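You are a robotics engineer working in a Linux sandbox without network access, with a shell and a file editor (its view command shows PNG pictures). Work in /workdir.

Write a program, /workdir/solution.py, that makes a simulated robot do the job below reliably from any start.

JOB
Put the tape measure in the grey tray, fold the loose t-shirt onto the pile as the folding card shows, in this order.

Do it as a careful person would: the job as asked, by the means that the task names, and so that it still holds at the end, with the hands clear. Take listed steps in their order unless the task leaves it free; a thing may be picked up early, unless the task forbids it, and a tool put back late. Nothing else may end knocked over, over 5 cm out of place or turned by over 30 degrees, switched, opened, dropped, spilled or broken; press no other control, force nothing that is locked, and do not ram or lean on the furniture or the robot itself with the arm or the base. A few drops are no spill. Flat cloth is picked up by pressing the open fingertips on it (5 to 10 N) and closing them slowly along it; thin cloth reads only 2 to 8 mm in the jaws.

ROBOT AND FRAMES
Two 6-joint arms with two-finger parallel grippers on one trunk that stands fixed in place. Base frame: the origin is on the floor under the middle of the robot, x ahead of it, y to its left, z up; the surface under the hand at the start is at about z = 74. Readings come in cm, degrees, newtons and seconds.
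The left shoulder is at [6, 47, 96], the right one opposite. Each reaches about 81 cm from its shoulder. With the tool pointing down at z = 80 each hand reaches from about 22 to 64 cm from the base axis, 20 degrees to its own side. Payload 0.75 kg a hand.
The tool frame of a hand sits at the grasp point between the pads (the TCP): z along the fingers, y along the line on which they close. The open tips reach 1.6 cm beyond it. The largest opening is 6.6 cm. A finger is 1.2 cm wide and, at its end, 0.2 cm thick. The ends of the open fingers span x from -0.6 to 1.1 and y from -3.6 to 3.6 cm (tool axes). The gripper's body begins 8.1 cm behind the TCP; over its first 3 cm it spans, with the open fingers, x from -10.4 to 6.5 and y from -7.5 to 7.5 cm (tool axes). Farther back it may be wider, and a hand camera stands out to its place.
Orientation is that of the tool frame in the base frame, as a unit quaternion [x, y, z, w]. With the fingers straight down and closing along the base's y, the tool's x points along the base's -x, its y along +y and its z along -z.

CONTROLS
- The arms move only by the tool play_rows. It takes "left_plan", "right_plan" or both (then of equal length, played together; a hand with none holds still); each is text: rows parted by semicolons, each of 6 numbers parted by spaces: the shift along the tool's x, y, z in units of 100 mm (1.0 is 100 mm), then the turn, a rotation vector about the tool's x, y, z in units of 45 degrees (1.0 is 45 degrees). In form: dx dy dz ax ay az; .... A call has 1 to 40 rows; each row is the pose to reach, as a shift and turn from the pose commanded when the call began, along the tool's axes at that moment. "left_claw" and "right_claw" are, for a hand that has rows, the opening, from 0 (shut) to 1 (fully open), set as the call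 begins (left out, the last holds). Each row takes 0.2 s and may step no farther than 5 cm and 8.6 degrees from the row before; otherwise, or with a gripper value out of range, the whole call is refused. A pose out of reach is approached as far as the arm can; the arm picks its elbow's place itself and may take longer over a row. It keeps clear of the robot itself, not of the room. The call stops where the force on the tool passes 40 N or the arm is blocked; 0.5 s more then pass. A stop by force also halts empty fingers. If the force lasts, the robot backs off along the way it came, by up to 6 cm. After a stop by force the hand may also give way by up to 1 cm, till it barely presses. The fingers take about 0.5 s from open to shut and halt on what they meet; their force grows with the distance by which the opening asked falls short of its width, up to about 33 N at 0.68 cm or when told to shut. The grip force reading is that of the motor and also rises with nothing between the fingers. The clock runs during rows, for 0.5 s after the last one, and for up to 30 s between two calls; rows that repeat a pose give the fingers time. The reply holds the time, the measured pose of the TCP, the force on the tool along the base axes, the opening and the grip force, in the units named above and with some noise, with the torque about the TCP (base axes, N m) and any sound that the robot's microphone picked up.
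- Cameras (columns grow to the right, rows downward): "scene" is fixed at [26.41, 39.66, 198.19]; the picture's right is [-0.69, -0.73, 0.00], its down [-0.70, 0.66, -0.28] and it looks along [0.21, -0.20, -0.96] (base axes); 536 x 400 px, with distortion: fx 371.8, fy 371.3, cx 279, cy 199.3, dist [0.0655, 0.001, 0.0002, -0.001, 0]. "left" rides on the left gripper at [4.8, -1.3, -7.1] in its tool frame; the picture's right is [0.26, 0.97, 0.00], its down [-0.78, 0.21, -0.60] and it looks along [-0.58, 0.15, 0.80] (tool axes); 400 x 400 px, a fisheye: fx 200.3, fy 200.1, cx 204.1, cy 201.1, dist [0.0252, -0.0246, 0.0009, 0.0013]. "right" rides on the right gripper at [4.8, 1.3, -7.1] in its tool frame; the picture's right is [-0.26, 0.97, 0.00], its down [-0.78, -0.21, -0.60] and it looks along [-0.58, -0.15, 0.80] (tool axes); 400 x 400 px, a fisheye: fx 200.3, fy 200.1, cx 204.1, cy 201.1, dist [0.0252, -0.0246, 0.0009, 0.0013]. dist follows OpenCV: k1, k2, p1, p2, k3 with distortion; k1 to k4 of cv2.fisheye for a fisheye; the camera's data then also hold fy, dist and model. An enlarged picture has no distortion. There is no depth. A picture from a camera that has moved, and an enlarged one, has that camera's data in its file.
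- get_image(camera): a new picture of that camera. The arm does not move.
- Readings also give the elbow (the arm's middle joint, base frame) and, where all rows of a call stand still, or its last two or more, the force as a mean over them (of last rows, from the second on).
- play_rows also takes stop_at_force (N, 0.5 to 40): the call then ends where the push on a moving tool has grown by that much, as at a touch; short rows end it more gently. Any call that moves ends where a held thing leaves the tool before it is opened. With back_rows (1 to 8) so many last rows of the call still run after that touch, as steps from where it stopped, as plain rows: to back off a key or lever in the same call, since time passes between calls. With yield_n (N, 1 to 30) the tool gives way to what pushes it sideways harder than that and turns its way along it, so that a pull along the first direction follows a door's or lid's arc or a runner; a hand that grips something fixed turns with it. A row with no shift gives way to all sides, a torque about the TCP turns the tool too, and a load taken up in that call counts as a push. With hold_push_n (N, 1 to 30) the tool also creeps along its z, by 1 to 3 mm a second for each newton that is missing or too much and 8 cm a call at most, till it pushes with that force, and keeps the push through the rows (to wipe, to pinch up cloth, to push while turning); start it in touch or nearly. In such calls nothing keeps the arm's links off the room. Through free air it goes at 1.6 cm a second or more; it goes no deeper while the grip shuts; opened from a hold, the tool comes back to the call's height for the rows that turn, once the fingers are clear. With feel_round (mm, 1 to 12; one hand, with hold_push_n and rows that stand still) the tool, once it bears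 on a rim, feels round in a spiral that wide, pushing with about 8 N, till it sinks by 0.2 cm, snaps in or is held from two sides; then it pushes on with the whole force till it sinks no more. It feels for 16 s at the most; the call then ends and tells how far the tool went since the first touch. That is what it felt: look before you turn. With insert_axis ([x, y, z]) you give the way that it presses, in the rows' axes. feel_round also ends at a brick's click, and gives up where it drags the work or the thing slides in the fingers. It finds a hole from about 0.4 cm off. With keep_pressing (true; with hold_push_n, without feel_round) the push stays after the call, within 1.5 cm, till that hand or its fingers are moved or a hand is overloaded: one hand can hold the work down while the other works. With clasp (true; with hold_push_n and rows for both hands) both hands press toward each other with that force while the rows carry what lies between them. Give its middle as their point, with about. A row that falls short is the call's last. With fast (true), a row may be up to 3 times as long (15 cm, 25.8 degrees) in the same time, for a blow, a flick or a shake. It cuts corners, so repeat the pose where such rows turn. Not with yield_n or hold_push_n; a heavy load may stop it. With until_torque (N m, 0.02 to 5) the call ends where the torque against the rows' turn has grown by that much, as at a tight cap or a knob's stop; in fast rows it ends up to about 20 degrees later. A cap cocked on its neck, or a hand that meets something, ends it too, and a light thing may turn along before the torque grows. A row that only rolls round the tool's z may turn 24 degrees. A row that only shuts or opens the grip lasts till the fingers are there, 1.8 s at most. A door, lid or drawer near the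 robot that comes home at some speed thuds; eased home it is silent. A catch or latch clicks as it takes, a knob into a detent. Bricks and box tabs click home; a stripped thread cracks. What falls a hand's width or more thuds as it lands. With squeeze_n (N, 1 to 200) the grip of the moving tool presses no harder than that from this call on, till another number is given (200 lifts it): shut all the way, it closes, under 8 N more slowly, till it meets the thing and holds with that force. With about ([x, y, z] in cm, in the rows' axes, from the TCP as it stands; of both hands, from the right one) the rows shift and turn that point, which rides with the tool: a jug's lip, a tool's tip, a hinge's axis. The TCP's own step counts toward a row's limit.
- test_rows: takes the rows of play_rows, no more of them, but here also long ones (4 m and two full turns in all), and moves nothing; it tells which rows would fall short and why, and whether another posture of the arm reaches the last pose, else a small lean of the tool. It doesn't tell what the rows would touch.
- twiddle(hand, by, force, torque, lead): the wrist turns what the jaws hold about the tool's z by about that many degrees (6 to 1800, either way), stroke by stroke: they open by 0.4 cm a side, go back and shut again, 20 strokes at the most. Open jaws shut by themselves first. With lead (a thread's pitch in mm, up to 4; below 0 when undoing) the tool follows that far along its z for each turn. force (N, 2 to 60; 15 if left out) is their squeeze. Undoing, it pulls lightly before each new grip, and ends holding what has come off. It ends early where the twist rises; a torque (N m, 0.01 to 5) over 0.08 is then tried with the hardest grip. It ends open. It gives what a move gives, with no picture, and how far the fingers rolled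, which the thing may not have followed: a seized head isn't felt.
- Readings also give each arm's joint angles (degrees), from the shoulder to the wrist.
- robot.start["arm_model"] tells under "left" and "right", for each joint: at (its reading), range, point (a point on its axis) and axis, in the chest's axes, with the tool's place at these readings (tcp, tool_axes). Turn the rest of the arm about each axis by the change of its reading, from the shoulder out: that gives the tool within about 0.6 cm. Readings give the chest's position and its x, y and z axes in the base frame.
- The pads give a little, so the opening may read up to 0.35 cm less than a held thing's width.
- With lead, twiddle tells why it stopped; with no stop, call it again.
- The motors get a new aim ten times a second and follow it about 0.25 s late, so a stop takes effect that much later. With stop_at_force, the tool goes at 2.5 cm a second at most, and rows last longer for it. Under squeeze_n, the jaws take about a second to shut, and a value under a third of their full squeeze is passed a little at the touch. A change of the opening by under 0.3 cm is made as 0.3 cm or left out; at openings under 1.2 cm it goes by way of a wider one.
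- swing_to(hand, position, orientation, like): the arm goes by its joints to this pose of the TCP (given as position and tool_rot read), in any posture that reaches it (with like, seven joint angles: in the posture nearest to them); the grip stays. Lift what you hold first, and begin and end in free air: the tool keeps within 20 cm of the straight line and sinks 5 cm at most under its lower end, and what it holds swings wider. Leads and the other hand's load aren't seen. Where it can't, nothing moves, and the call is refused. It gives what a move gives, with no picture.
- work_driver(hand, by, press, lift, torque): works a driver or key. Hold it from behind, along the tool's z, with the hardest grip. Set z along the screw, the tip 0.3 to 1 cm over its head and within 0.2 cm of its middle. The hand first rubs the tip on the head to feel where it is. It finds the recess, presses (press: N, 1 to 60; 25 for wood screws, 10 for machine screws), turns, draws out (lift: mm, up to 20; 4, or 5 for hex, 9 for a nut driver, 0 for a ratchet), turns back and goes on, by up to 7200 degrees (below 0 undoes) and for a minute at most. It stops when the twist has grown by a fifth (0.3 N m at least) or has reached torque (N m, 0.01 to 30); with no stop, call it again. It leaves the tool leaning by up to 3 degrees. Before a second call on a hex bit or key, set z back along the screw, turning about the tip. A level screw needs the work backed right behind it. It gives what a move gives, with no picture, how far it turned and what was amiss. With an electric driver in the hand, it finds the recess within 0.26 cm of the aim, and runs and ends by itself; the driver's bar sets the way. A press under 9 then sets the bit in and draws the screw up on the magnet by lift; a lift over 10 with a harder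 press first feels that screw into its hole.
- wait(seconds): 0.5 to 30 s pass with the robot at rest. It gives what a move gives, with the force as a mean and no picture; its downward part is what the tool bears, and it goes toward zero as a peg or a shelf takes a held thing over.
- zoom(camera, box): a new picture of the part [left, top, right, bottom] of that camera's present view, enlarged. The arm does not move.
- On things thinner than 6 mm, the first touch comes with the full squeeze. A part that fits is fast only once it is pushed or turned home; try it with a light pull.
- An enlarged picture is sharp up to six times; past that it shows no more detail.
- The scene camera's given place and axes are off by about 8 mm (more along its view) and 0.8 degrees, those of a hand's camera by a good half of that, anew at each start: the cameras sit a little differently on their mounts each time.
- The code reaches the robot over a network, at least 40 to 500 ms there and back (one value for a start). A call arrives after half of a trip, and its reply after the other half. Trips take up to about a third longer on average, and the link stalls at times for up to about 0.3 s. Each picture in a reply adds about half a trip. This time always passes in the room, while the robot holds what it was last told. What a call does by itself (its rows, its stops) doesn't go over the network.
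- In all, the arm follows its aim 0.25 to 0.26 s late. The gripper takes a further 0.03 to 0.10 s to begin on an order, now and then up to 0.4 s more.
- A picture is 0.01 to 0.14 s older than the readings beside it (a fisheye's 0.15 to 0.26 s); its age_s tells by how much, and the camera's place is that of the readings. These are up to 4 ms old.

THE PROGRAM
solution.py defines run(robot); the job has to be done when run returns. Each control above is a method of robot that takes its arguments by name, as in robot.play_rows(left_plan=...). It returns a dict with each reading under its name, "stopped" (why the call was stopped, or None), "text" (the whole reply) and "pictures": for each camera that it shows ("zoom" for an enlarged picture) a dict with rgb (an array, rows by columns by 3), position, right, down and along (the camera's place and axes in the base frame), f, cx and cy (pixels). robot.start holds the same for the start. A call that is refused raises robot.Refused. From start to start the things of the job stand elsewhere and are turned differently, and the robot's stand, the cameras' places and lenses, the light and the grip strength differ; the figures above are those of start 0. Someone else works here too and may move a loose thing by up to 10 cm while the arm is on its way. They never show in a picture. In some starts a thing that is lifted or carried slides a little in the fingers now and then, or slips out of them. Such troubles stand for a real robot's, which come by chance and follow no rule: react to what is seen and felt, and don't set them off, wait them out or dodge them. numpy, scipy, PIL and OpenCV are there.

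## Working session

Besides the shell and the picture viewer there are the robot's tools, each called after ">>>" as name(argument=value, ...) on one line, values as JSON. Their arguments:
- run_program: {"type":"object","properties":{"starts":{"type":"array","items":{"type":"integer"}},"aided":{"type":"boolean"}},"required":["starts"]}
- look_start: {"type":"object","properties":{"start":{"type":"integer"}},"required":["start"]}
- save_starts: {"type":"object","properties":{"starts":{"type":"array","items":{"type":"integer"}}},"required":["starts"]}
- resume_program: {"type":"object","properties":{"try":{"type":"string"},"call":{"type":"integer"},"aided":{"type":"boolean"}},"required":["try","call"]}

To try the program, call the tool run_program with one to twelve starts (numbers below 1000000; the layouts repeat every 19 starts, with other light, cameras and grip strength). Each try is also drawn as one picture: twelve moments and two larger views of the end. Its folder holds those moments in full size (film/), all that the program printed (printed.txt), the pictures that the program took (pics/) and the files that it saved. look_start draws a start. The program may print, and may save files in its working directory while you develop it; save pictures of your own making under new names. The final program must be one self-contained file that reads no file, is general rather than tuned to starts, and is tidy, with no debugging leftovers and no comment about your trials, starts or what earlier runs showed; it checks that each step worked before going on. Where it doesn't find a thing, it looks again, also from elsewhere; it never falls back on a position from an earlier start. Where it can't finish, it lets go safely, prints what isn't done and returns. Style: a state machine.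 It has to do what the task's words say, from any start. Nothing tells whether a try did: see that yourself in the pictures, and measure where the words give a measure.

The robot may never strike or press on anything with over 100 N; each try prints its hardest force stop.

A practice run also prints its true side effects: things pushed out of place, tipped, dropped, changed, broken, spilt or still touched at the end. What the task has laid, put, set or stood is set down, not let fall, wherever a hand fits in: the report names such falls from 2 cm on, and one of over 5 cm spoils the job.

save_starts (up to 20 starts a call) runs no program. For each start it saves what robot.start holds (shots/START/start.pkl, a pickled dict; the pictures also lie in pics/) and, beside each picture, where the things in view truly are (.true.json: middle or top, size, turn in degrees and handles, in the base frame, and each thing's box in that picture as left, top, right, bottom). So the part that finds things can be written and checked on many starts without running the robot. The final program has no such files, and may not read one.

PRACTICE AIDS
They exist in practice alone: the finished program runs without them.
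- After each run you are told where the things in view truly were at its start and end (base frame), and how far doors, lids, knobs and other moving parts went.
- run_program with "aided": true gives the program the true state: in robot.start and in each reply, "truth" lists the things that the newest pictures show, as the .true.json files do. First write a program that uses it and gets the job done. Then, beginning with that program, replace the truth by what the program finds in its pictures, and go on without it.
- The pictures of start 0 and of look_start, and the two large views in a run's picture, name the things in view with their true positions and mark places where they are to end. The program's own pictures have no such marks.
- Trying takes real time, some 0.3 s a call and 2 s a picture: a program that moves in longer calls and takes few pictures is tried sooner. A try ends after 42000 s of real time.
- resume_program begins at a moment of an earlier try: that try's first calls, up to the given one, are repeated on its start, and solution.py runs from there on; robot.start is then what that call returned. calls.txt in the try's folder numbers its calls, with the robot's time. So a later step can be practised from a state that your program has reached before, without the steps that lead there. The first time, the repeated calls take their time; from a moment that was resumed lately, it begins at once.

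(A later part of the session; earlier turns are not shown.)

```bash
cd /workdir; cat src/d_job.py src/e_run.py; cat dev/v_16.py dev/hooks.py
```

```text
# --------------------------------------------------------------------- job

class Job:
    """The state machine: each state does one step and returns the next state."""

    # The hands' poses over the shirt's middle for calibrating: ahead, aside, heading, slope, roll.
    VIEWS = [(-10, 12, 0, 0, 0), (-4, 14, -120, 0, 0), (-3, 12, -90, 45, -90), (-3, 12, -80, 45, 90)]
    # The right hand's places and headings for looking at the tape measure and the tray.
    SURVEYS = [((40, -22, 107), 0), ((38, -14, 104), 40), ((44, -30, 104), -15)]

    CREASE = 10.0      # the side folds' distance from the shirt's middle line
    STRIP_WIDTH = 17.8
    BITE = 1.8         # how far in from an edge a pinch starts
    HEM_PINCH = (6.0, 1.9, 7, 8)
    DRAG = 4.0
    HEM_SHORT = 1.5
    PACKET_SLOPE, PACKET_OPENING, PACKET_DEPTH = 45, 5.5, 2.0
    TOUCH_DOWN, SPREAD = -2.0, 1.0

    def __init__(self, robot):
        self.arms = Arms(robot)
        self.eye = Eye(self.arms)
        self.tries = {}
        self.tape = self.tray = self.pile = self.home = None
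        self.shirt = None

    def run(self):
        state = self.calibrate
        while state is not None:
            self.tries[state.__name__] = self.tries.get(state.__name__, 0) + 1
            if self.tries[state.__name__] > 5:
                raise GiveUp(f"{state.__name__} keeps failing")
            state = self.enter(state)

    def enter(self, state):
        return state()

    def note(self, *args):
        pass

    # ---- handling cloth

    def holding(self, hands=HANDS):
        return all(self.arms.opening(h) > 0.07 for h in hands)

    def hover(self, poses, opening, clearance=0.8):
        """Bring the open hands down from above to just short of their poses."""
        arms = self.arms
        arms.travel({h: (tip + UP * 7, tool) for h, (tip, tool) in poses.items()}, opening=opening)
        for height, step in ((clearance + 1.5, 3.0), (clearance, 1.0)):
            arms.play({h: [(tip + UP * height, tool)] for h, (tip, tool) in poses.items()}, step=step)

    def pinch(self, poses, opening=4.0):
        """Press the open fingertips on the cloth and close them along it."""
        self.hover(poses, opening)
        press = dict(hold_push_n=7, insert_axis=self.arms.downward(poses))
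        self.arms.stay(poses, 4, **press)
        self.arms.stay(poses, opening=0, **press)
        return {h: self.arms.tip(h) for h in poses}

    def scoop(self, edges, headings, rolls, slope, opening, depth):
        """Slide one finger of each hand so deep under an edge, along its heading, and close."""
        arms, starts, ends = self.arms, {}, {}
        for h, edge in edges.items():
            tool = pointing(headings[h], slope, rolls[h])
            finger = tool.apply([0, opening / 2 + 0.1, 0])
            middle = edge + finger * np.sign(finger[2])
            ends[h], tool = arms.reaching(h, middle + toward(headings[h]) * depth, tool)
            starts[h] = middle - toward(headings[h]) * 1.8, tool
        self.hover(starts, opening, 0.4)
        arms.stay(edges, 4, hold_push_n=5)
        self.note("pressed")
        arms.play({h: [(at(end, arms.tip(h)[2]), arms.rotation(h))] for h, end in ends.items()},
                  step=1.0, hold_push_n=5)
        self.note("slid")
        arms.stay(edges, opening=0)
        return {h: arms.tip(h) for h in edges}

    def draw_taut(self):
        arms = self.arms
        outward = arms.tip("left") - arms.tip("right")
        axis = arms.rotation("left").inv().apply(at(outward, 0) / np.linalg.norm(outward[:2]))
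        arms.stay(["left"], 4, hold_push_n=self.TAUT, insert_axis=axis.tolist())

    def let_go(self, outward, opening=1.8, distance=4.5, rise=2.0):
        """Open a little, draw the fingers out along those headings and lift the hands."""
        arms = self.arms
        arms.stay(outward, opening=opening)
        arms.move({h: [(arms.tip(h) + toward(heading) * distance + UP * height, arms.rotation(h))
                       for height in (rise, 9)] for h, heading in outward.items()}, step=3.0)

    def slide(self, start, goal, spots, height, push, opening=5.0, detour=0.0):
        """Press on spots of a thing that lies in the frame start and slide it to goal."""
        arms, pivot = self.arms, np.mean(list(spots.values()), 0)
        swing = wrap(goal.heading - start.heading)
        shares = np.linspace(0, 1, 4 + int(abs(swing) / 10))
        frames = []
        for u in shares:
            middle = start.point(*pivot) * (1 - u) + goal.point(*pivot) * u + detour * np.sin(np.pi * u)
            heading = start.heading + swing * u
            frames.append(Frame(middle - Frame(UP, heading).point(*pivot), heading))
        ways = {}
        for h, spot in spots.items():
            reaches = np.array([frame.point(*spot) - arms.shoulder[h] for frame in frames])
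            strain = np.clip(np.linalg.norm(reaches[:, :2], axis=1) - 56, 0.01, None)
            across = heading_of(reaches.T) + 90 - swing * shares
            closing = np.average(across, weights=strain) + swing * shares
            ways[h] = [arms.level(h, frame.point(*spot, height), c) for frame, c in zip(frames, closing)]
        self.hover({h: way[0] for h, way in ways.items()}, opening)
        arms.stay(spots, 5, hold_push_n=push)
        self.note("pressed")
        arms.play({h: [(at(tip, arms.tip(h)[2]), tool) for tip, tool in way[1:]] for h, way in ways.items()},
                  step=1.7, swing=6, hold_push_n=push)
        self.note("slid")
        arms.shift({h: UP * 8 for h in spots}, step=3.0)

    def rolling(self, tips, headings, slope, motion):
        """For each hand, the roll to grip with and the sense that turns the cloth over toward motion."""
        senses = {h: np.sign(toward(headings[h]) @ toward(motion + 90)) for h in HANDS}
        return {h: self.arms.first_roll(h, tips[h], headings[h], slope, senses[h]) for h in HANDS}, senses

    def carry(self, stations, step=3.0, exactly=False):
        """Take both hands through their stations; a second move makes up for the joints' lag."""
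        ways = {h: self.arms.rolled(h, stations[h]) for h in HANDS}
        self.arms.play(ways, step=step, swing=12, fast=True)
        if exactly:
            self.arms.play({h: way[-1:] for h, way in ways.items()}, step=1.5)

    def pile_outline(self):
        return self.pile.polygon(rectangle(PILE_LENGTH + 2, PILE_WIDTH + 1.5))

    # ---- getting ready

    def calibrate(self):
        """Look at the spread shirt with every camera, to learn how cameras and arms are off."""
        self.see_spread_shirt()
        shots = [("scene", self.eye.latest, None)]
        middle = self.shirt.point(SHIRT_LENGTH / 2, 0, 14)
        for ahead, aside, heading, slope, roll in self.VIEWS:
            self.arms.travel({h: (middle + vec(ahead, side * aside, 0), pointing(side * heading, slope, side * roll))
                              for h, side in SIDE.items()})
            self.arms.stay(HANDS)
            shots += [(h, *self.eye.shot(h)) for h in HANDS]
        misfit = self.eye.calibrate(self.shirt, shots)
        self.note("calibrated", misfit)
        return self.take_tape if misfit < 0.45 else self.calibrate

    # ---- the tape measure

    def see_tape_and_tray(self):
        tape = tray = None
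        for tip, heading in self.SURVEYS:
            self.arms.travel({"right": (vec(*tip), pointing(heading))}, opening=OPEN)
            picture = self.eye.from_hand("right")
            tape, tray = find_tape(picture) if tape is None else tape, tray or find_tray(picture)
            if tape is not None and tray:
                break
        corner = area(22, 66, -46, 2)
        self.tape = self.eye.find("the tape measure", find_tape, corner) if tape is None else tape
        self.tray = tray or self.eye.find("the tray", find_tray, corner)

    def take_tape(self):
        arms = self.arms
        self.see_tape_and_tray()
        if (abs(self.tray.local(self.tape)) < (vec(*TRAY_SIZE) - TAPE_WIDTH) / 2 + 0.4).all():
            return self.spread_face_down
        tool = pointing(wrap(2 * (heading_of(self.tray.origin - self.tape) - 40)) / 2 + 40)
        self.hover({"right": arms.reaching("right", self.tape + UP * 2, tool)}, OPEN)
        near = find_tape(self.eye.from_hand("right"))
        self.note("near", near, self.tape)
        if near is None or np.linalg.norm(near - self.tape) > 1.5:
            return self.back_off(self.take_tape)
        arms.move({"right": [(near + UP * 0.6, tool)]}, step=0.8, stop_at_force=12)
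        if arms.tip("right")[2] > TABLE + 1.5:
            return self.back_off(self.take_tape)
        arms.stay(["right"], opening=0)
        if not self.has_tape():
            return self.back_off(self.take_tape)
        return self.put_tape

    def has_tape(self):
        return abs(self.arms.opening("right") - TAPE_WIDTH) < 0.6

    def back_off(self, state):
        self.arms.stay(["right"], opening=OPEN)
        self.arms.shift({"right": UP * 9})
        return state

    def put_tape(self):
        """Carry the tape just above the tray's rim and set it down inside."""
        arms = self.arms
        grip, tool = arms.tip("right"), arms.rotation("right")
        heading = heading_of(tool.apply([-1, 0, 0]))
        turned = pointing(heading + wrap(2 * (self.tray.heading + 90 - heading)) / 2)
        carry, floor = grip[2] + TRAY_HEIGHT + 1.3, grip[2] + TRAY_FLOOR
        arms.move({"right": [(at(grip, carry), tool)]}, step=1.5)
        arms.move({"right": [(at(grip, carry), tool), (at(self.tray.origin, carry), turned)]}, step=2.5)
        self.note("carried")
        if not self.has_tape():
            return self.back_off(self.take_tape)
        arms.move({"right": [(at(self.tray.origin, carry - 0.9), turned)]}, step=1.0)
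        arms.move({"right": [(at(self.tray.origin, floor), turned)]}, step=0.8, stop_at_force=10)
        self.note("lowered", floor)
        if arms.tip("right")[2] > floor + 1.0 and self.has_tape():
            arms.move({"right": [(at(self.tray.origin, carry), turned), (at(grip, carry), tool)]}, step=2.5)
            arms.move({"right": [(grip, tool)]}, step=1.0)
        arms.stay(["right"], opening=TAPE_WIDTH + 1.0)
        arms.shift({"right": UP * 9})
        return self.take_tape

    # ---- the shirt

    def see_spread_shirt(self):
        def finder(picture):
            shirt = find_spread_shirt(picture)
            pile = shirt and find_block(picture, PILE_HEIGHT, 300, 700, [shirt.polygon(whole_shirt())])
            return pile and (shirt, Frame(pile[0].origin, wrap(4 * pile[0].heading) / 4))

        self.shirt, self.pile = self.eye.find("the shirt or the pile", finder, area(22, 74, -18, 62))

    def lane(self):
        """The middle of the free stretch of table between the tray and the pile."""
        tray = self.tray.polygon(rectangle(*TRAY_SIZE))[:, 1].max()
        pile = self.pile.polygon(rectangle(PILE_LENGTH, PILE_WIDTH))[:, 1].min()
        return float(np.clip(8.5, tray + 25, pile - 25) if pile - tray > 50 else (tray + pile) / 2)

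    def spread_face_down(self):
        """Lift the shirt by the line of its first side fold and lay it face down, crosswise."""
        arms = self.arms
        self.see_spread_shirt()
        shirt, top = self.shirt, shoulder_line(self.CREASE) - 1.8
        opening, bite, tilt, yaw = self.HEM_PINCH
        held = self.pinch({"left": arms.level("left", shirt.point(top, self.CREASE), shirt.heading + 90),
                           "right": arms.level("right", shirt.point(bite, self.CREASE, 0.4), shirt.heading + yaw,
                                               tilt, -90)}, (4.0, opening))
        self.note("pinched")
        arms.shift({h: UP * 8 for h in HANDS}, step=3.0)
        self.note("raised")
        if not self.holding():
            arms.move({h: [(at(held[h], TABLE + 1.5), arms.rotation(h))] for h in HANDS}, step=2.0)
            self.let_go({"left": shirt.heading + 180, "right": shirt.heading - 90}, 3.0, 1.0, 3.0)
            return self.spread_face_down
        span, middle = np.linalg.norm(held["left"] - held["right"]), (held["left"] + held["right"]) / 2
        y = self.lane() - 1.9

        def carry(*stations, step):
            self.carry({h: [(at(place + toward(heading) * SIDE[h] * span / 2, TABLE + height), heading,
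                             *((0, 0) if h == "left" else (slope, -90))) for place, height, heading, slope in stations]
                        for h in HANDS}, step)

        carry((middle + vec(-3, -4, 0), 17, shirt.heading + 6, 20), (vec(38, y + 4, 0), 33, 40, 30),
              (vec(28, y, 0), 40, 78, 35), (vec(22, y, 0), 40, 90, 35), step=4.5)
        self.note("hanging")
        far = 63.0
        carry((vec(28, y, 0), 36, 90, 35), (vec(40, y, 0), 25, 90, 35), (vec(far - self.DRAG - 4, y, 0), 10, 90, 35),
              (vec(far - self.DRAG, y, 0), 4.5, 90, 35), (vec(far, y, 0), 2.5, 90, 35), step=3.2)
        self.note("laid")
        self.let_go({"left": 60, "right": -90}, 2.0, 3.0, 3.0)
        self.shirt = Frame(vec(far - self.CREASE + 1, y - 20.8), 90)
        return self.fold_near_side

    def see_cloth(self, height, shape, sizes):
        """Fit an outline to the shirt near where it was left: sizes, misfit, edge points."""
        def finder(picture):
            found = find_block(picture, height, 250, 2000, [self.pile_outline()], corners.mean(0))
            return found and found[2]

        corners = self.shirt.polygon(shape(*sizes))
        (x0, y0), (x1, y1) = corners.min(0) - 4, corners.max(0) + 4
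        points = self.eye.find("the shirt", finder, area(x0, x1, y0, y1))
        self.shirt, sizes, misfit = fit_outline(points, shape, self.shirt, sizes)
        self.note("seen", self.shirt.origin, self.shirt.heading, sizes, misfit)
        return sizes, misfit, self.shirt.local(points)

    def fold_near_side(self):
        arms = self.arms
        far, misfit, edge = self.see_cloth(1.2, lambda *far: SHIRT_HALF + mirrored(folded_half(*far)), (9.5, 9.5))
        shirt = self.shirt

        def corner(outward):
            reach = edge @ outward
            return edge[reach > reach.max() - 0.3].mean(0)

        inward = {"left": -158.0, "right": 0.0}
        grips = {"left": corner((0.25, 0.97)) + (1.5, -2.4), "right": corner((-0.7, 0.7)) + (0, -2.0)}
        grips = {h: grips[h] + toward(inward[h])[:2] * (self.BITE - 2) for h in HANDS}
        headings = {h: shirt.heading + inward[h] for h in HANDS}
        tips = {h: shirt.point(*grips[h]) for h in HANDS}
        rolls, senses = self.rolling(tips, headings, 40, shirt.heading - 90)
        self.pinch({h: arms.level(h, tips[h], headings[h] + 90 - rolls[h]) for h in HANDS})
        self.note("pinched", grips)
        arms.move({h: [(shirt.point(*grips[h], 3.5), pointing(headings[h], 15, rolls[h])),
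                       (shirt.point(*grips[h] + (0, -0.5), 5.0), pointing(headings[h], 40, rolls[h]))] for h in HANDS},
                  step=2.0, swing=13, fast=True)
        self.note("raised")
        if not self.holding():
            arms.shift({h: -UP * 3 for h in HANDS}, step=2.0)
            self.let_go({h: headings[h] + 180 for h in HANDS}, 3.0)
            return self.fold_near_side
        ways = {h: [] for h in HANDS}
        for h in HANDS:
            s, t = grips[h]
            crease = self.STRIP_WIDTH - np.interp(s, (0, SHIRT_LENGTH), far)
            crease = np.clip(crease, 7.8, 10.5) + 0.4
            radius = t - crease
            for u in np.arange(2, 9) / 8:
                height = max(0.75 * radius * np.sin(np.pi * u), 5.0 - 2.6 * u)
                heading = headings[h] + u * wrap(shirt.heading + 90 + 90 * SIDE[h] - headings[h])
                ways[h].append((shirt.point(s, crease + radius * np.cos(np.pi * u), height),
                                heading, 40, rolls[h] + senses[h] * 175 * u))
        self.carry(ways)
        self.note("folded")
        self.let_go({"left": shirt.heading, "right": shirt.heading + 180})
        return self.swing_strip

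    def see_strip(self):
        def shape(at_hem, at_top, stretch):
            half = [(s * stretch / SHIRT_LENGTH, t) for s, t in folded_half(at_hem / 2, at_top / 2)]
            return half + mirrored(half)

        return self.see_cloth(2.0, shape, (PILE_WIDTH, PILE_WIDTH, SHIRT_LENGTH))

    def swing_strip(self):
        """Turn the strip so that it lies between the hands with the collar nearest."""
        self.see_strip()
        goal = Frame(vec(64.5, -2.5), 180)
        if abs(wrap(self.shirt.heading - goal.heading)) < 12 and abs(self.shirt.origin - goal.origin).max() < 3.5:
            return self.fold_hem
        detour = vec(0, max(0, self.lane() - 4.5), 0)
        self.slide(self.shirt, goal, {"left": (29, -4.5), "right": (10, 4.5)}, 0.8, 4, detour=detour)
        self.shirt = goal
        return self.swing_strip

    @staticmethod
    def side_edges(edge, s):
        """Where the outline crosses s on the side of each hand, for a frame heading for the robot."""
        near = edge[abs(edge[:, 0] - s) < 1.5, 1]
        return {h: -SIDE[h] * np.percentile(-SIDE[h] * near[-SIDE[h] * near > 0], 70) for h in HANDS}

    def fold_hem(self):
        arms = self.arms
        (_, _, length), _, edge = self.see_strip()
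        strip, inset = self.shirt, 2.5
        sides = self.side_edges(edge, inset + 1.0)
        edges = {h: strip.point(inset + 1.0, sides[h]) for h in HANDS}
        headings = {h: strip.heading - 180 - 70 * SIDE[h] for h in HANDS}
        rolls, senses = self.rolling(edges, headings, 45, strip.heading)
        held = self.scoop(edges, headings, rolls, 45, 3.0, 3.0)
        self.note("scooped", sides)
        held = {h: strip.local(held[h]) + (0, -SIDE[h] * 1.2) for h in HANDS}
        arms.move({h: [(strip.point(*held[h], 4), arms.rotation(h))] for h in HANDS}, step=2.0)
        self.note("raised")
        if not self.holding():
            arms.shift({h: -UP * 2 for h in HANDS}, step=2.0)
            self.let_go({h: headings[h] + 180 for h in HANDS}, 3.0)
            return self.fold_hem

        ways = {h: [] for h in HANDS}
        for h, (s, t) in held.items():
            way = length - self.HEM_SHORT - 2 * s
            for share, height, slope, roll in ((.13, 7.5, 48, 25), (.3, 13, 56, 55), (.5, 16, 60, 90), (.72, 14.5, 58, 120),
                                               (.89, 9.5, 52, 152), (1, 4.2, 48, 178)):
                heading = strip.heading - 180 + SIDE[h] * (-70 - 40 * share)
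                ways[h].append((strip.point(s + way * share, t, height), heading, slope, rolls[h] + senses[h] * roll))
        self.carry(ways, exactly=True)
        self.note("folded")
        self.let_go({h: strip.heading - 110 * SIDE[h] for h in HANDS})
        self.shirt = Frame(strip.point(length - 10.4, 0), strip.heading)
        return self.fetch_pile

    def see_pile(self, height=PILE_HEIGHT, leave_out=()):
        """Look for the pile near where it was left; returns its size."""
        near = self.pile.origin
        frame, size, points = self.eye.find(
            "the pile", lambda picture: find_block(picture, height, 300, 900, leave_out, near), around(near, 19))
        heading = self.pile.heading + wrap(4 * (frame.heading - self.pile.heading)) / 4
        self.pile, size, misfit = fit_outline(points, folded_shirt, Frame(frame.origin, heading), (21, 19))
        self.note("pile", self.pile.origin, self.pile.heading, size, misfit)
        return size

    def see_packet(self):
        return self.see_cloth(4.0, folded_shirt, (20.8, 19.5))

    def fetch_pile(self):
        """Slide the pile next to the folded shirt, where both hands reach it."""
        size, misfit, edge = self.see_packet()
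        packet = self.shirt.polygon(folded_shirt(*size))
        self.see_pile(leave_out=[packet])
        self.home = self.home or self.pile
        goal = Frame(vec(packet[:, 0].min() + 23.5, packet[:, 1].max() + 11.8), -15)
        if abs(self.pile.origin - goal.origin).max() < 2.5 and abs(self.pile.heading - goal.heading) < 10:
            return self.stack
        self.slide(self.pile, goal, {"left": (1, 0)}, PILE_HEIGHT, 10, OPEN)
        self.pile = goal
        return self.fetch_pile

    def stack(self):
        """Take the folded shirt by its collar end and lay it on the pile, turned over."""
        arms, pile = self.arms, self.pile
        size, misfit, edge = self.see_packet()
        packet, s = self.shirt, size[0] / 2 - 4.2
        sides = self.side_edges(edge, s)
        headings = {h: packet.heading - 180 - 100 * SIDE[h] for h in HANDS}
        edges = {h: packet.point(s, sides[h]) for h in HANDS}
        rolls, senses = self.rolling(edges, headings, self.PACKET_SLOPE, packet.heading + 180)
        held = self.scoop(edges, headings, rolls, self.PACKET_SLOPE, self.PACKET_OPENING, self.PACKET_DEPTH)
        self.note("scooped", sides)
        held = {h: packet.local(held[h]) + (0, -SIDE[h] * self.SPREAD) for h in HANDS}
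        arms.move({h: [(packet.point(*held[h] - (0.5, 0), 6), arms.rotation(h))] for h in HANDS}, step=2.0)
        self.note("raised")
        if not self.holding():
            arms.shift({h: -UP * 3 for h in HANDS}, step=2.0)
            self.let_go({h: headings[h] + 180 for h in HANDS}, 4.0)
            return self.stack
        s = np.mean([held[h][0] for h in HANDS])
        hang = PILE_HEIGHT + size[0] / 2 + s + 0.5

        def carry(*stations, **options):
            self.carry({h: [(frame.point(along, -held[h][1], height), frame.heading + SIDE[h] * (swivel - 90), slope,
                             rolls[h] + senses[h] * roll) for frame, along, height, swivel, slope, roll in stations]
                        for h in HANDS}, step=2.6, **options)

        here, start = Frame(packet.origin, packet.heading - 180), self.TOUCH_DOWN - size[0] / 2
        carry((here, 4 - s, 11, -7, 52, 30), (here, 8.5 - s, 17, 0, 60, 65), (here, 10 - s, hang + 3.0, 0, 65, 90))
        self.note("hanging")
        carry((pile, start, hang + 2.5, 0, 65, 90))
        self.note("over")
        carry(*[(pile, start + (s + 0.3 - start) * u, hang + (PILE_HEIGHT + 2.2 - hang) * w, 10 * u, 65, roll)
                for u, w, roll in ((0.03, 0.02, 93), (.35, .17, 115), (.65, .42, 140), (.88, .75, 163), (1, 1, 178))],
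              exactly=True)
        self.note("laid")
        self.let_go({h: pile.heading + 100 * SIDE[h] for h in HANDS}, 3.0, 5.5, 1.2)
        return self.return_pile

    def return_pile(self):
        self.see_pile(PILE_HEIGHT + 3.5)
        way, swing = self.pile.local(self.home.origin), wrap(self.home.heading - self.pile.heading)
        if np.linalg.norm(way) < 2.5 and abs(swing) < 15:
            return None
        self.push_pile(way, swing)
        return self.return_pile

    def push_pile(self, way, swing):
        """Push the pile by the foot of one side, with open fingers, as far along way as that side allows."""
        arms, start = self.arms, self.pile
        slant = heading_of(way) - swing / 2
        normal = 90 * round(slant / 90)
        depth, breadth = np.roll(vec(PILE_LENGTH, PILE_WIDTH) / 2, round(normal / 90))
        slant, length = np.clip(slant - normal, -28, 28), max(np.linalg.norm(way), abs(swing) / 8)
        offset = -(PILE_DRAG ** 2 * np.radians(swing) / length / np.cos(np.radians(slant))
                   + depth * np.tan(np.radians(slant)))
        spot = Frame(vec(PILE_OFFSET, 0), normal).point(-depth - 0.8, np.clip(offset, 5 - breadth, breadth - 5))
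        way = toward(start.heading + normal + slant + swing / 2) * length

        def pose(share, back=0.0, height=1.2):
            frame = Frame(start.origin + way * share, start.heading + swing * share)
            tip = frame.point(*spot[:2], height) - toward(frame.heading + normal) * back
            tool = pointing(frame.heading + normal, 15)
            return arms.reaching("left", tip, tool, tool.apply([0, 1, 0]))

        self.hover({"left": pose(0, 3.2)}, OPEN, 0.0)
        arms.play({"left": [pose(share) for share in np.linspace(0, 1, 5)]}, step=1.7)
        self.note("pushed")
        arms.play({"left": [pose(1, 3), pose(1, 4, 12)]}, step=3.0)
        self.pile = Frame(start.origin + way, start.heading + swing)

def run(robot):
    Job(robot).run()
#     HEM_PINCH(open,bite,tilt,yaw) HEM_SHORT slope open depth touch spread
V = {31: ((6.0, 1.9, 7, 8), 1.5, 45, 5.5, 2.0, -2, 1.0), 32: ((6.6, 2.3, 10, 10), 1.5, 45, 6.6, 2.0, -1, 1.0), 33: ((5.0, 1.6, 10, 10), 0.5, 50, 5.5, 3.0, -3, 1.5), 34: ((6.6, 2.0, 5, 8), 1.5, 40, 6.6, 1.0, -2, 0.5),
     35: ((6.0, 1.9, 7, 8), 0.5, 50, 5.5, 2.0, -1, 1.5), 36: ((6.6, 2.3, 10, 10), 1.5, 45, 5.5, 3.0, -3, 2.0), 37: ((5.0, 1.6, 10, 10), 1.5, 40, 6.6, 2.0, -2, 1.0), 38: ((6.6, 2.0, 5, 8), 0.5, 50, 4.5, 2.5, -1, 1.0),
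     39: ((6.0, 1.9, 7, 8), 1.5, 50, 6.6, 3.0, -3, 1.5), 40: ((6.6, 2.3, 10, 10), 0.5, 45, 5.5, 1.0, -2, 0.5), 41: ((5.0, 1.6, 10, 10), 1.5, 45, 4.5, 2.0, -1, 1.5), 42: ((6.0, 2.0, 12, 12), 1.5, 50, 5.5, 2.5, -3, 1.0)}
class J(DevJob):
    SNAP = 'all'
    HEM_PINCH, HEM_SHORT, PACKET_SLOPE, PACKET_OPENING, PACKET_DEPTH, TOUCH_DOWN, SPREAD = V.get(START, V[31])
    def enter(self, state):
        if self.tries[state.__name__] > (4 if state.__name__ in ('take_tape', 'return_pile') else 3): raise GiveUp('dev limit')
        return super().enter(state)
    def note(self, tag, *args):
        super().note(tag, *args)
        if tag in ('raised', 'scooped') and self.name in ('spread_face_down', 'stack') or tag in ('hanging', 'laid') and self.name == 'stack':
            for h in (['right'] if self.name != 'stack' else HANDS):
                p = self.eye.placed(h, *self.eye.shot(h)); name = f'h{self.arms.n}_{self.name}-{tag}-{h}'
                cv2.imwrite(name + '.png', p['rgb'][:, :, ::-1]); pickle.dump(dict(pic=p, tip=self.arms.tip(h), shirt=(self.shirt.origin, self.shirt.heading)), open(name + '.pkl', 'wb'))
def make(robot): return J(robot)

# ---- development hooks
import os, pickle, time, traceback
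np.set_printoptions(precision=1, suppress=True, linewidth=200)
START = int(os.getcwd().split('start')[-1].split('_')[0])
LOG = open('log.txt', 'a')
def log(*a): print(*a, file=LOG, flush=True)
def short(x):
    if isinstance(x, dict): return '{' + ' '.join(f'{k[0]}:{short(v)}' for k, v in x.items()) + '}'
    if isinstance(x, (float, np.floating)): return f'{x:.1f}'
    return str(x)
class DevArms(Arms):
    n = 0; truth = None
    def call(self, name, **k):
        r = super().call(name, **k); self.n += 1
        if r.get('truth') and name in ('zoom', 'get_image'): self.truth = r['truth']
        extra = [l for l in r['text'].split('\n') if l and not l.startswith(('left_', 'right_', 'clock', 'chest', 'left joints', 'right joints', 'head pan', 'stops so far'))] if name in ('play_rows', 'swing_to') else []
        if r.get('stopped') or extra or name == 'swing_to': log(f'  ! #{self.n} {name} {r.get("stopped")}', ' | '.join(extra)[:260])
        return r
class DevEye(Eye):
    k = 0; tag = ''
    def zoom(self, points):
        p = super().zoom(points); self.k += 1; name = f'v{self.k:02d}_{self.tag}'
        cv2.imwrite(name + '.png', p['rgb'][:, :, ::-1])
        pickle.dump(dict(pic=p, truth=self.arms.truth, tips={h: self.arms.tip(h) for h in HANDS}, rots={h: self.arms.rotation(h).as_quat() for h in HANDS}, error=self.mount_error['scene']), open(name + '.pkl', 'wb'))
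        return p
class DevJob(Job):
    SNAP = ()
    def __init__(self, robot):
        super().__init__(robot); self.arms = DevArms(robot); self.eye = DevEye(self.arms); self.t0 = time.time()
    def enter(self, state):
        self.name = self.eye.tag = state.__name__
        log(f'== {self.name} #{self.arms.n} t={self.arms.state["clock"]} real={time.time() - self.t0:.0f}')
        nxt = state()
        if self.name == 'calibrate': log('  joints', short(self.arms.joint_error))
        return nxt
    def true(self, name):
        T = [t for t in self.arms.truth or [] if t['name'] == name]
        return ' '.join(' '.join(f'{k}={v}' for k, v in t.items() if k in ('centre', 'yaw', 'corners', 'top_z', 'neck', 'lies_open') and not (k == 'yaw' and 'tape' in name)) for t in T).replace(', ', ',')
    def see_tape_and_tray(self):
        super().see_tape_and_tray(); log('  tape', self.tape[:2], self.true('tape measure'), 'tray', self.tray.origin[:2], round(self.tray.heading), self.true('grey tray'))
    def see_spread_shirt(self):
        super().see_spread_shirt(); log('  shirt', self.shirt.origin[:2], short(self.shirt.heading), 'pile', self.pile.origin[:2], self.true('folded blue t-shirt'), 'lane', self.tray and short(self.lane()))
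    def note(self, tag, *args):
        a = self.arms
        if tag == 'seen': return log('  seen', *map(short, args), '|', self.true('blue t-shirt'))
        if tag == 'pile': return log('  pile', *map(short, args), '|', self.true('folded blue t-shirt'), '|', self.true('blue t-shirt') if self.name == 'return_pile' else '')
        log(f'  #{a.n} {tag}', *map(short, args), *[f"| {h[0]} {a.tip(h)} F{np.round(a.state[h + '_contact_force']).astype(int)} w{a.opening(h)}" for h in HANDS])
        if (tag not in ('near', 'calibrated', 'carried', 'lowered', 'pressed', 'slack')) if self.SNAP == 'all' else (self.name, tag) in self.SNAP:
            self.eye.tag = self.name + '-' + tag; m = (a.tip('left') + a.tip('right')) / 2; r = 12 + np.linalg.norm(a.tip('left') - a.tip('right')) / 2
            self.eye.zoom(np.vstack([around(m, r), around(m, r * .7) + UP * (m[2] - TABLE + 3)])); self.eye.tag = self.name
def run(robot):
    job = make(robot)
    try: job.run()
    except Exception: log(traceback.format_exc()[-900:])
    log('end', job.arms.state['clock'], round(time.time() - job.t0))
```

```bash
cd /workdir; cat src/c_vision.py
```

```text
# ------------------------------------------------------------------ vision

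def project(camera, points):
    """Pixel positions of points in a picture."""
    x, y, z = np.moveaxis((np.asarray(points, float) - camera["position"]) @ camera_axes(camera).T, -1, 0)
    k = camera.get("dist")
    if camera.get("model") == "fisheye":
        radius = np.hypot(x, y) + 1e-9
        angle = np.arctan2(radius, z)
        scale = angle * np.polyval([k[3], k[2], k[1], k[0], 1], angle ** 2) / radius
        u, v = x * scale, y * scale
    else:
        u, v = x / z, y / z
        if k is not None:
            r2 = u * u + v * v
            scale = np.polyval([k[4], k[1], k[0], 1], r2)
            u, v = (u * scale + 2 * k[2] * u * v + k[3] * (r2 + 2 * u * u),
                    v * scale + k[2] * (r2 + 2 * v * v) + 2 * k[3] * u * v)
    return np.stack([camera["cx"] + camera["f"] * u,
                     camera["cy"] + camera.get("fy", camera["f"]) * v], -1)


def remounted(camera, error):
    """The camera, shifted by error[:3] and turned by error[3:]."""
    rotation = Rotation.from_rotvec(error[3:], degrees=True)
    axes = {axis: rotation.apply(camera[axis]) for axis in ("right", "down", "along")}
    return {**camera, **axes, "position": camera["position"] + error[:3]}


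def camera_axes(camera):
    return np.array([camera[axis] for axis in ("right", "down", "along")], float)


def soften(misses, scale):
    """Misses in units of scale, with the large ones counting for little."""
    return np.sqrt(np.log1p((misses / scale) ** 2))


def colours(rgb):
    """Blueness, yellowness and brightness of each pixel."""
    red, green, blue = np.moveaxis(cv2.GaussianBlur(rgb.astype(np.float32), (0, 0), 0.7), 2, 0)
    total = red + green + blue
    return ((blue - red) / (total + 30), (np.minimum(red, 1.3 * green) - blue) / (total + 30),
            total / 3)


def disc(radius):
    return cv2.getStructuringElement(cv2.MORPH_ELLIPSE, (2 * radius + 1,) * 2).astype(bool)


class Plan:
    """A picture laid out as seen from straight above, true for things at height z."""

    CORNER, SIZE, PER_CM = vec(14, -52), (72, 128), 4

    def __init__(self, picture, z):
        cells = np.stack(np.meshgrid(*(np.arange(n * self.PER_CM) for n in self.SIZE), indexing="ij"), -1)
        self.places = self.CORNER + cells / self.PER_CM
        points = np.dstack([self.places, np.full(cells.shape[:2], z)])
        pixels, rays = project(picture, points), points - picture["position"]
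        rows, columns = picture["rgb"].shape[:2]
        seen = ((pixels > 1) & (pixels < (columns - 2, rows - 2))).all(2)
        seen &= rays @ picture["along"] > 0.45 * np.linalg.norm(rays, axis=2)
        self.rgb = cv2.remap(picture["rgb"], pixels.astype(np.float32), None, cv2.INTER_LINEAR)
        blue, yellow, light = colours(self.rgb)
        table_light = np.percentile(light[seen], 70) if seen.any() else 0
        self.yellow = seen & (yellow > 0.17)
        self.cloth = ndimage.binary_opening(seen & (blue > 0.1), disc(1))
        self.grey = seen & (light < 0.62 * table_light) & ~self.cloth & ~self.yellow
        self.hidden = ~seen | ndimage.binary_opening(self.grey & (light < 0.4 * table_light), disc(2))

    def mask(self, polygon):
        corners = np.round((polygon - self.CORNER)[:, ::-1] * self.PER_CM).astype(np.int32)
        return cv2.fillPoly(np.zeros(self.cloth.shape, np.uint8), [corners], 1) > 0

    def patches(self, mask, least, most):
        """The filled connected parts of a mask with an area in that range, largest first."""
        labels, count = ndimage.label(ndimage.binary_fill_holes(mask))
        areas = np.bincount(labels.ravel())[1:] / self.PER_CM ** 2
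        return [labels == 1 + i for i in np.argsort(-areas) if least < areas[i] < most]

    def edge(self, patch, unknown=False):
        """The points of a patch's outline that are in plain view."""
        rim = ndimage.binary_dilation(patch) & ~ndimage.binary_erosion(patch)
        return self.places[rim & ~ndimage.binary_dilation(self.hidden | unknown, disc(3))][::3]

    def box(self, patch):
        """The smallest rectangle round a patch: frame (along its length), length, width."""
        centre, (a, b), angle = cv2.minAreaRect(self.places[patch].astype(np.float32))
        return Frame(centre, angle if a >= b else angle + 90), max(a, b), min(a, b)


def find_tape(picture):
    plan = Plan(picture, TABLE + TAPE_HEIGHT / 2)
    for patch in plan.patches(ndimage.binary_opening(plan.yellow, disc(1)), 7, 36):
        hull = cv2.convexHull(plan.places[patch].astype(np.float32))[:, 0]
        patch = ndimage.binary_opening(plan.mask(hull), disc(6))
        if patch.any():
            frame, length, width = plan.box(patch)
            if width > 0.72 * TAPE_WIDTH and length < 1.5 * TAPE_WIDTH:
                return frame.origin
    return None


def find_tray(picture):
    plan = Plan(picture, TABLE + TRAY_HEIGHT / 2)
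    for patch in plan.patches(ndimage.binary_closing(plan.grey, disc(1)), 70, 170):
        patch = ndimage.binary_opening(patch, disc(4))
        if patch.any():
            frame, length, width = plan.box(patch)
            if abs(vec(length, width) - TRAY_SIZE - 0.8).max() < 2.0:
                return frame
    return None


def whole_shirt():
    return SHIRT_HALF + mirrored(SHIRT_HALF)


def shirt_edge(plan, shirt, within):
    """The edge points of cloth near the outline of the spread shirt."""
    points = plan.edge(sum(plan.patches(plan.cloth, 20, 3000), np.zeros(plan.cloth.shape)) > 0)
    return points[distance_to_outline(points, shirt.polygon(whole_shirt())) < within]


def find_spread_shirt(picture):
    """The frame of the spread shirt: at the middle of the hem, heading for the collar."""
    plan = Plan(picture, FLAT_CLOTH)
    cloth = sum(plan.patches(plan.cloth, 150, 3000), np.zeros(plan.cloth.shape)) > 0
    votes = np.where(cloth, 1, np.where(plan.hidden, 0, -1)).astype(np.float32)
    votes = np.pad(votes[::plan.PER_CM, ::plan.PER_CM], 32)
    best = None
    for heading in range(-180, 180, 10):
        frame = Frame(vec(32, 32, 0) - toward(heading) * SHIRT_LENGTH / 2, heading)
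        corners = np.round(frame.polygon(whole_shirt())[:, ::-1]).astype(np.int32)
        inside = cv2.fillPoly(np.zeros((65, 65), np.uint8), [corners], 1) > 0
        pattern = 2.0 * inside - ndimage.binary_dilation(inside, disc(3))
        scores = cv2.matchTemplate(votes, pattern.astype(np.float32), cv2.TM_CCORR)
        cell = np.unravel_index(scores.argmax(), scores.shape)
        if best is None or scores.max() > best[0]:
            best = scores.max(), Frame(frame.origin[:2] - 32 + cell + plan.CORNER, heading)
    points = shirt_edge(plan, best[1], 4)
    if len(points) < 200:
        return None
    frame, _, misfit = fit_outline(points, whole_shirt, best[1])
    return frame if misfit < 1.5 else None


def find_block(picture, height, least, most, leave_out=(), near=None):
    """A squarish patch of cloth that high: its frame, (length, width) and edge points."""
    plan = Plan(picture, TABLE + height / 2)
    others = sum((plan.mask(polygon) for polygon in leave_out), np.zeros(plan.cloth.shape)) > 0
    others = ndimage.binary_dilation(others, disc(3))
    solid = ndimage.binary_opening(ndimage.binary_fill_holes(plan.cloth) & ~others, disc(3))
    patches = plan.patches(solid, least, most)
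    if near is not None:
        patches.sort(key=lambda patch: np.linalg.norm(plan.places[patch].mean(0) - near[:2]))
    if not patches:
        return None
    frame, length, width = plan.box(patches[0])
    points = plan.edge(patches[0], others)
    if len(points) < 0.55 * (length + width) * 2 * plan.PER_CM * 2 / 3:
        return None
    frame, size, _ = fit_outline(points, rectangle, frame, (length, width))
    return frame, size, points


def area(x0, x1, y0, y1):
    """Points spread over a part of the table."""
    return np.array([(x, y, TABLE + 1) for x in np.linspace(x0, x1, 9) for y in np.linspace(y0, y1, 9)])


def around(point, reach):
    return area(point[0] - reach, point[0] + reach, point[1] - reach, point[1] + reach)


class Eye:
    """The cameras, and keeping the arms out of the scene camera's way."""

    # Resting places, as (outward heading, distance) from each shoulder.
    RESTS = [(-50, 32), (0, 27), (25, 27), (50, 27), (75, 27), (20, 46), (35, 44)]

    def __init__(self, arms):
        self.arms = arms
        self.camera = arms.robot.start["pictures"]["scene"]
        self.place = np.array(self.camera["position"], float)
        self.latest = self.camera
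        self.mount_error = {name: np.zeros(6) for name in ("scene",) + HANDS}

    def shot(self, hand):
        """A picture of a hand's camera and the arm's reading beside it."""
        return self.arms.call("get_image", camera=hand)["pictures"][hand], self.arms.reading(hand)

    def placed(self, name, picture, reading=None):
        """The picture with its camera's true place and axes."""
        error = self.mount_error[name]
        if name == "scene":
            return remounted(picture, error)
        (tip, tool, q), position = reading, np.asarray(picture["position"])
        shift, rotation = self.arms.error(name, q)
        place = tip + shift + rotation.apply(position - tip + tool.apply(error[:3]))
        rotation = rotation * Rotation.from_rotvec(tool.apply(error[3:]), degrees=True)
        return remounted(picture, np.r_[place - position, rotation.as_rotvec(degrees=True)])

    def from_hand(self, hand):
        self.arms.stay([hand])
        return self.placed(hand, *self.shot(hand))

    def zoom(self, points):
        pixels = project(self.placed("scene", self.camera), points)
        size = self.camera["rgb"].shape[1::-1]
        box = np.clip([pixels.min(0) - 4, pixels.max(0) + 4], 0, size).astype(int)
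        self.latest = self.arms.call("zoom", camera="scene", box=box.ravel().tolist())["pictures"]["zoom"]
        return self.placed("scene", self.latest)

    def rest(self, hand, points, choice=0):
        """The resting pose that hides least of the points (or the next best one)."""
        ranking = []
        for heading, distance in self.RESTS:
            heading *= SIDE[hand]
            pose = self.arms.shoulder[hand] + toward(heading) * distance, pointing(heading)
            q = self.arms.angles(hand, *pose)
            covered = np.clip(1 - self.arms.sight_gap(hand, q, self.place, points) / 3, 0, 2).sum()
            ranking.append((covered + abs(q - self.arms.joints(hand))[:3].sum() / 200, pose))
        return sorted(ranking, key=lambda entry: entry[0])[choice][1]

    def step_aside(self, points, hands=HANDS, choice=0):
        goals = {h: self.rest(h, points, choice) for h in hands}
        goals = {h: pose for h, pose in goals.items() if np.linalg.norm(pose[0] - self.arms.tip(h)) > 3}
        if goals:
            self.arms.travel(goals)

    def find(self, what, finder, points):
        """What finder makes of a clear view of the points; tries other and wider views too."""
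        for choice in range(3):
            self.step_aside(points, choice=choice)
            middle = points.mean(0)
            found = finder(self.zoom(middle + (points - middle) * (1.1 + 0.3 * choice)))
            if found is not None:
                return found
        raise GiveUp(f"{what} was not found")

    def calibrate(self, shirt, shots):
        """Fit the errors of the arms and the cameras so that all shots show one and the same shirt.

        A shot is (camera's name, picture, arm's reading). Returns the worst shot's misfit.
        """
        likely = np.r_[3, 3, 3, [0.8] * 6, [0.9, 0.4, 0.5, 3, 1.3, 3, 0.5, 0.5, 0.25, *[0.4] * 6] * 2]

        def adopt(x):
            self.mount_error["scene"] = x[3:9]
            for h, part in zip(HANDS, x[9:].reshape(2, -1)):
                self.arms.joint_error[h], self.arms.offset[h], self.mount_error[h] = np.split(part, [6, 9])
            return Frame(shirt.origin[:2] + x[:2], shirt.heading + x[2])

        def rays(shot, frame, within):
            picture = self.placed(*shot)
            points = shirt_edge(Plan(picture, FLAT_CLOTH), frame, within)
            offsets = np.c_[points, np.full(len(points), FLAT_CLOTH)] - picture["position"]
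            offsets = offsets[-offsets[:, 2] > 0.4 * np.linalg.norm(offsets, axis=1)]
            return offsets[::1 + len(offsets) // 150] @ camera_axes(picture).T

        def misses(x):
            outline, result = adopt(x).polygon(whole_shirt()), []
            for shot, own_rays in zip(shots, all_rays):
                picture = self.placed(*shot)
                place, ways = picture["position"], own_rays @ camera_axes(picture)
                points = place[:2] + ways[:, :2] / ways[:, 2:] * (FLAT_CLOTH - place[2])
                result.append(distance_to_outline(points, outline))
            return result

        x = np.zeros(len(likely))
        for within, scale in ((7, 2.0), (3, 0.7), (1.5, 0.25)):
            frame = adopt(x)
            all_rays = [rays(shot, frame, within) for shot in shots]
            x = least_squares(lambda x: np.r_[soften(np.concatenate(misses(x)), scale), x / likely],
                              x, x_scale=likely, max_nfev=8).x
        return max(np.median(miss) if len(miss) > 30 else np.inf for miss in misses(x))
```

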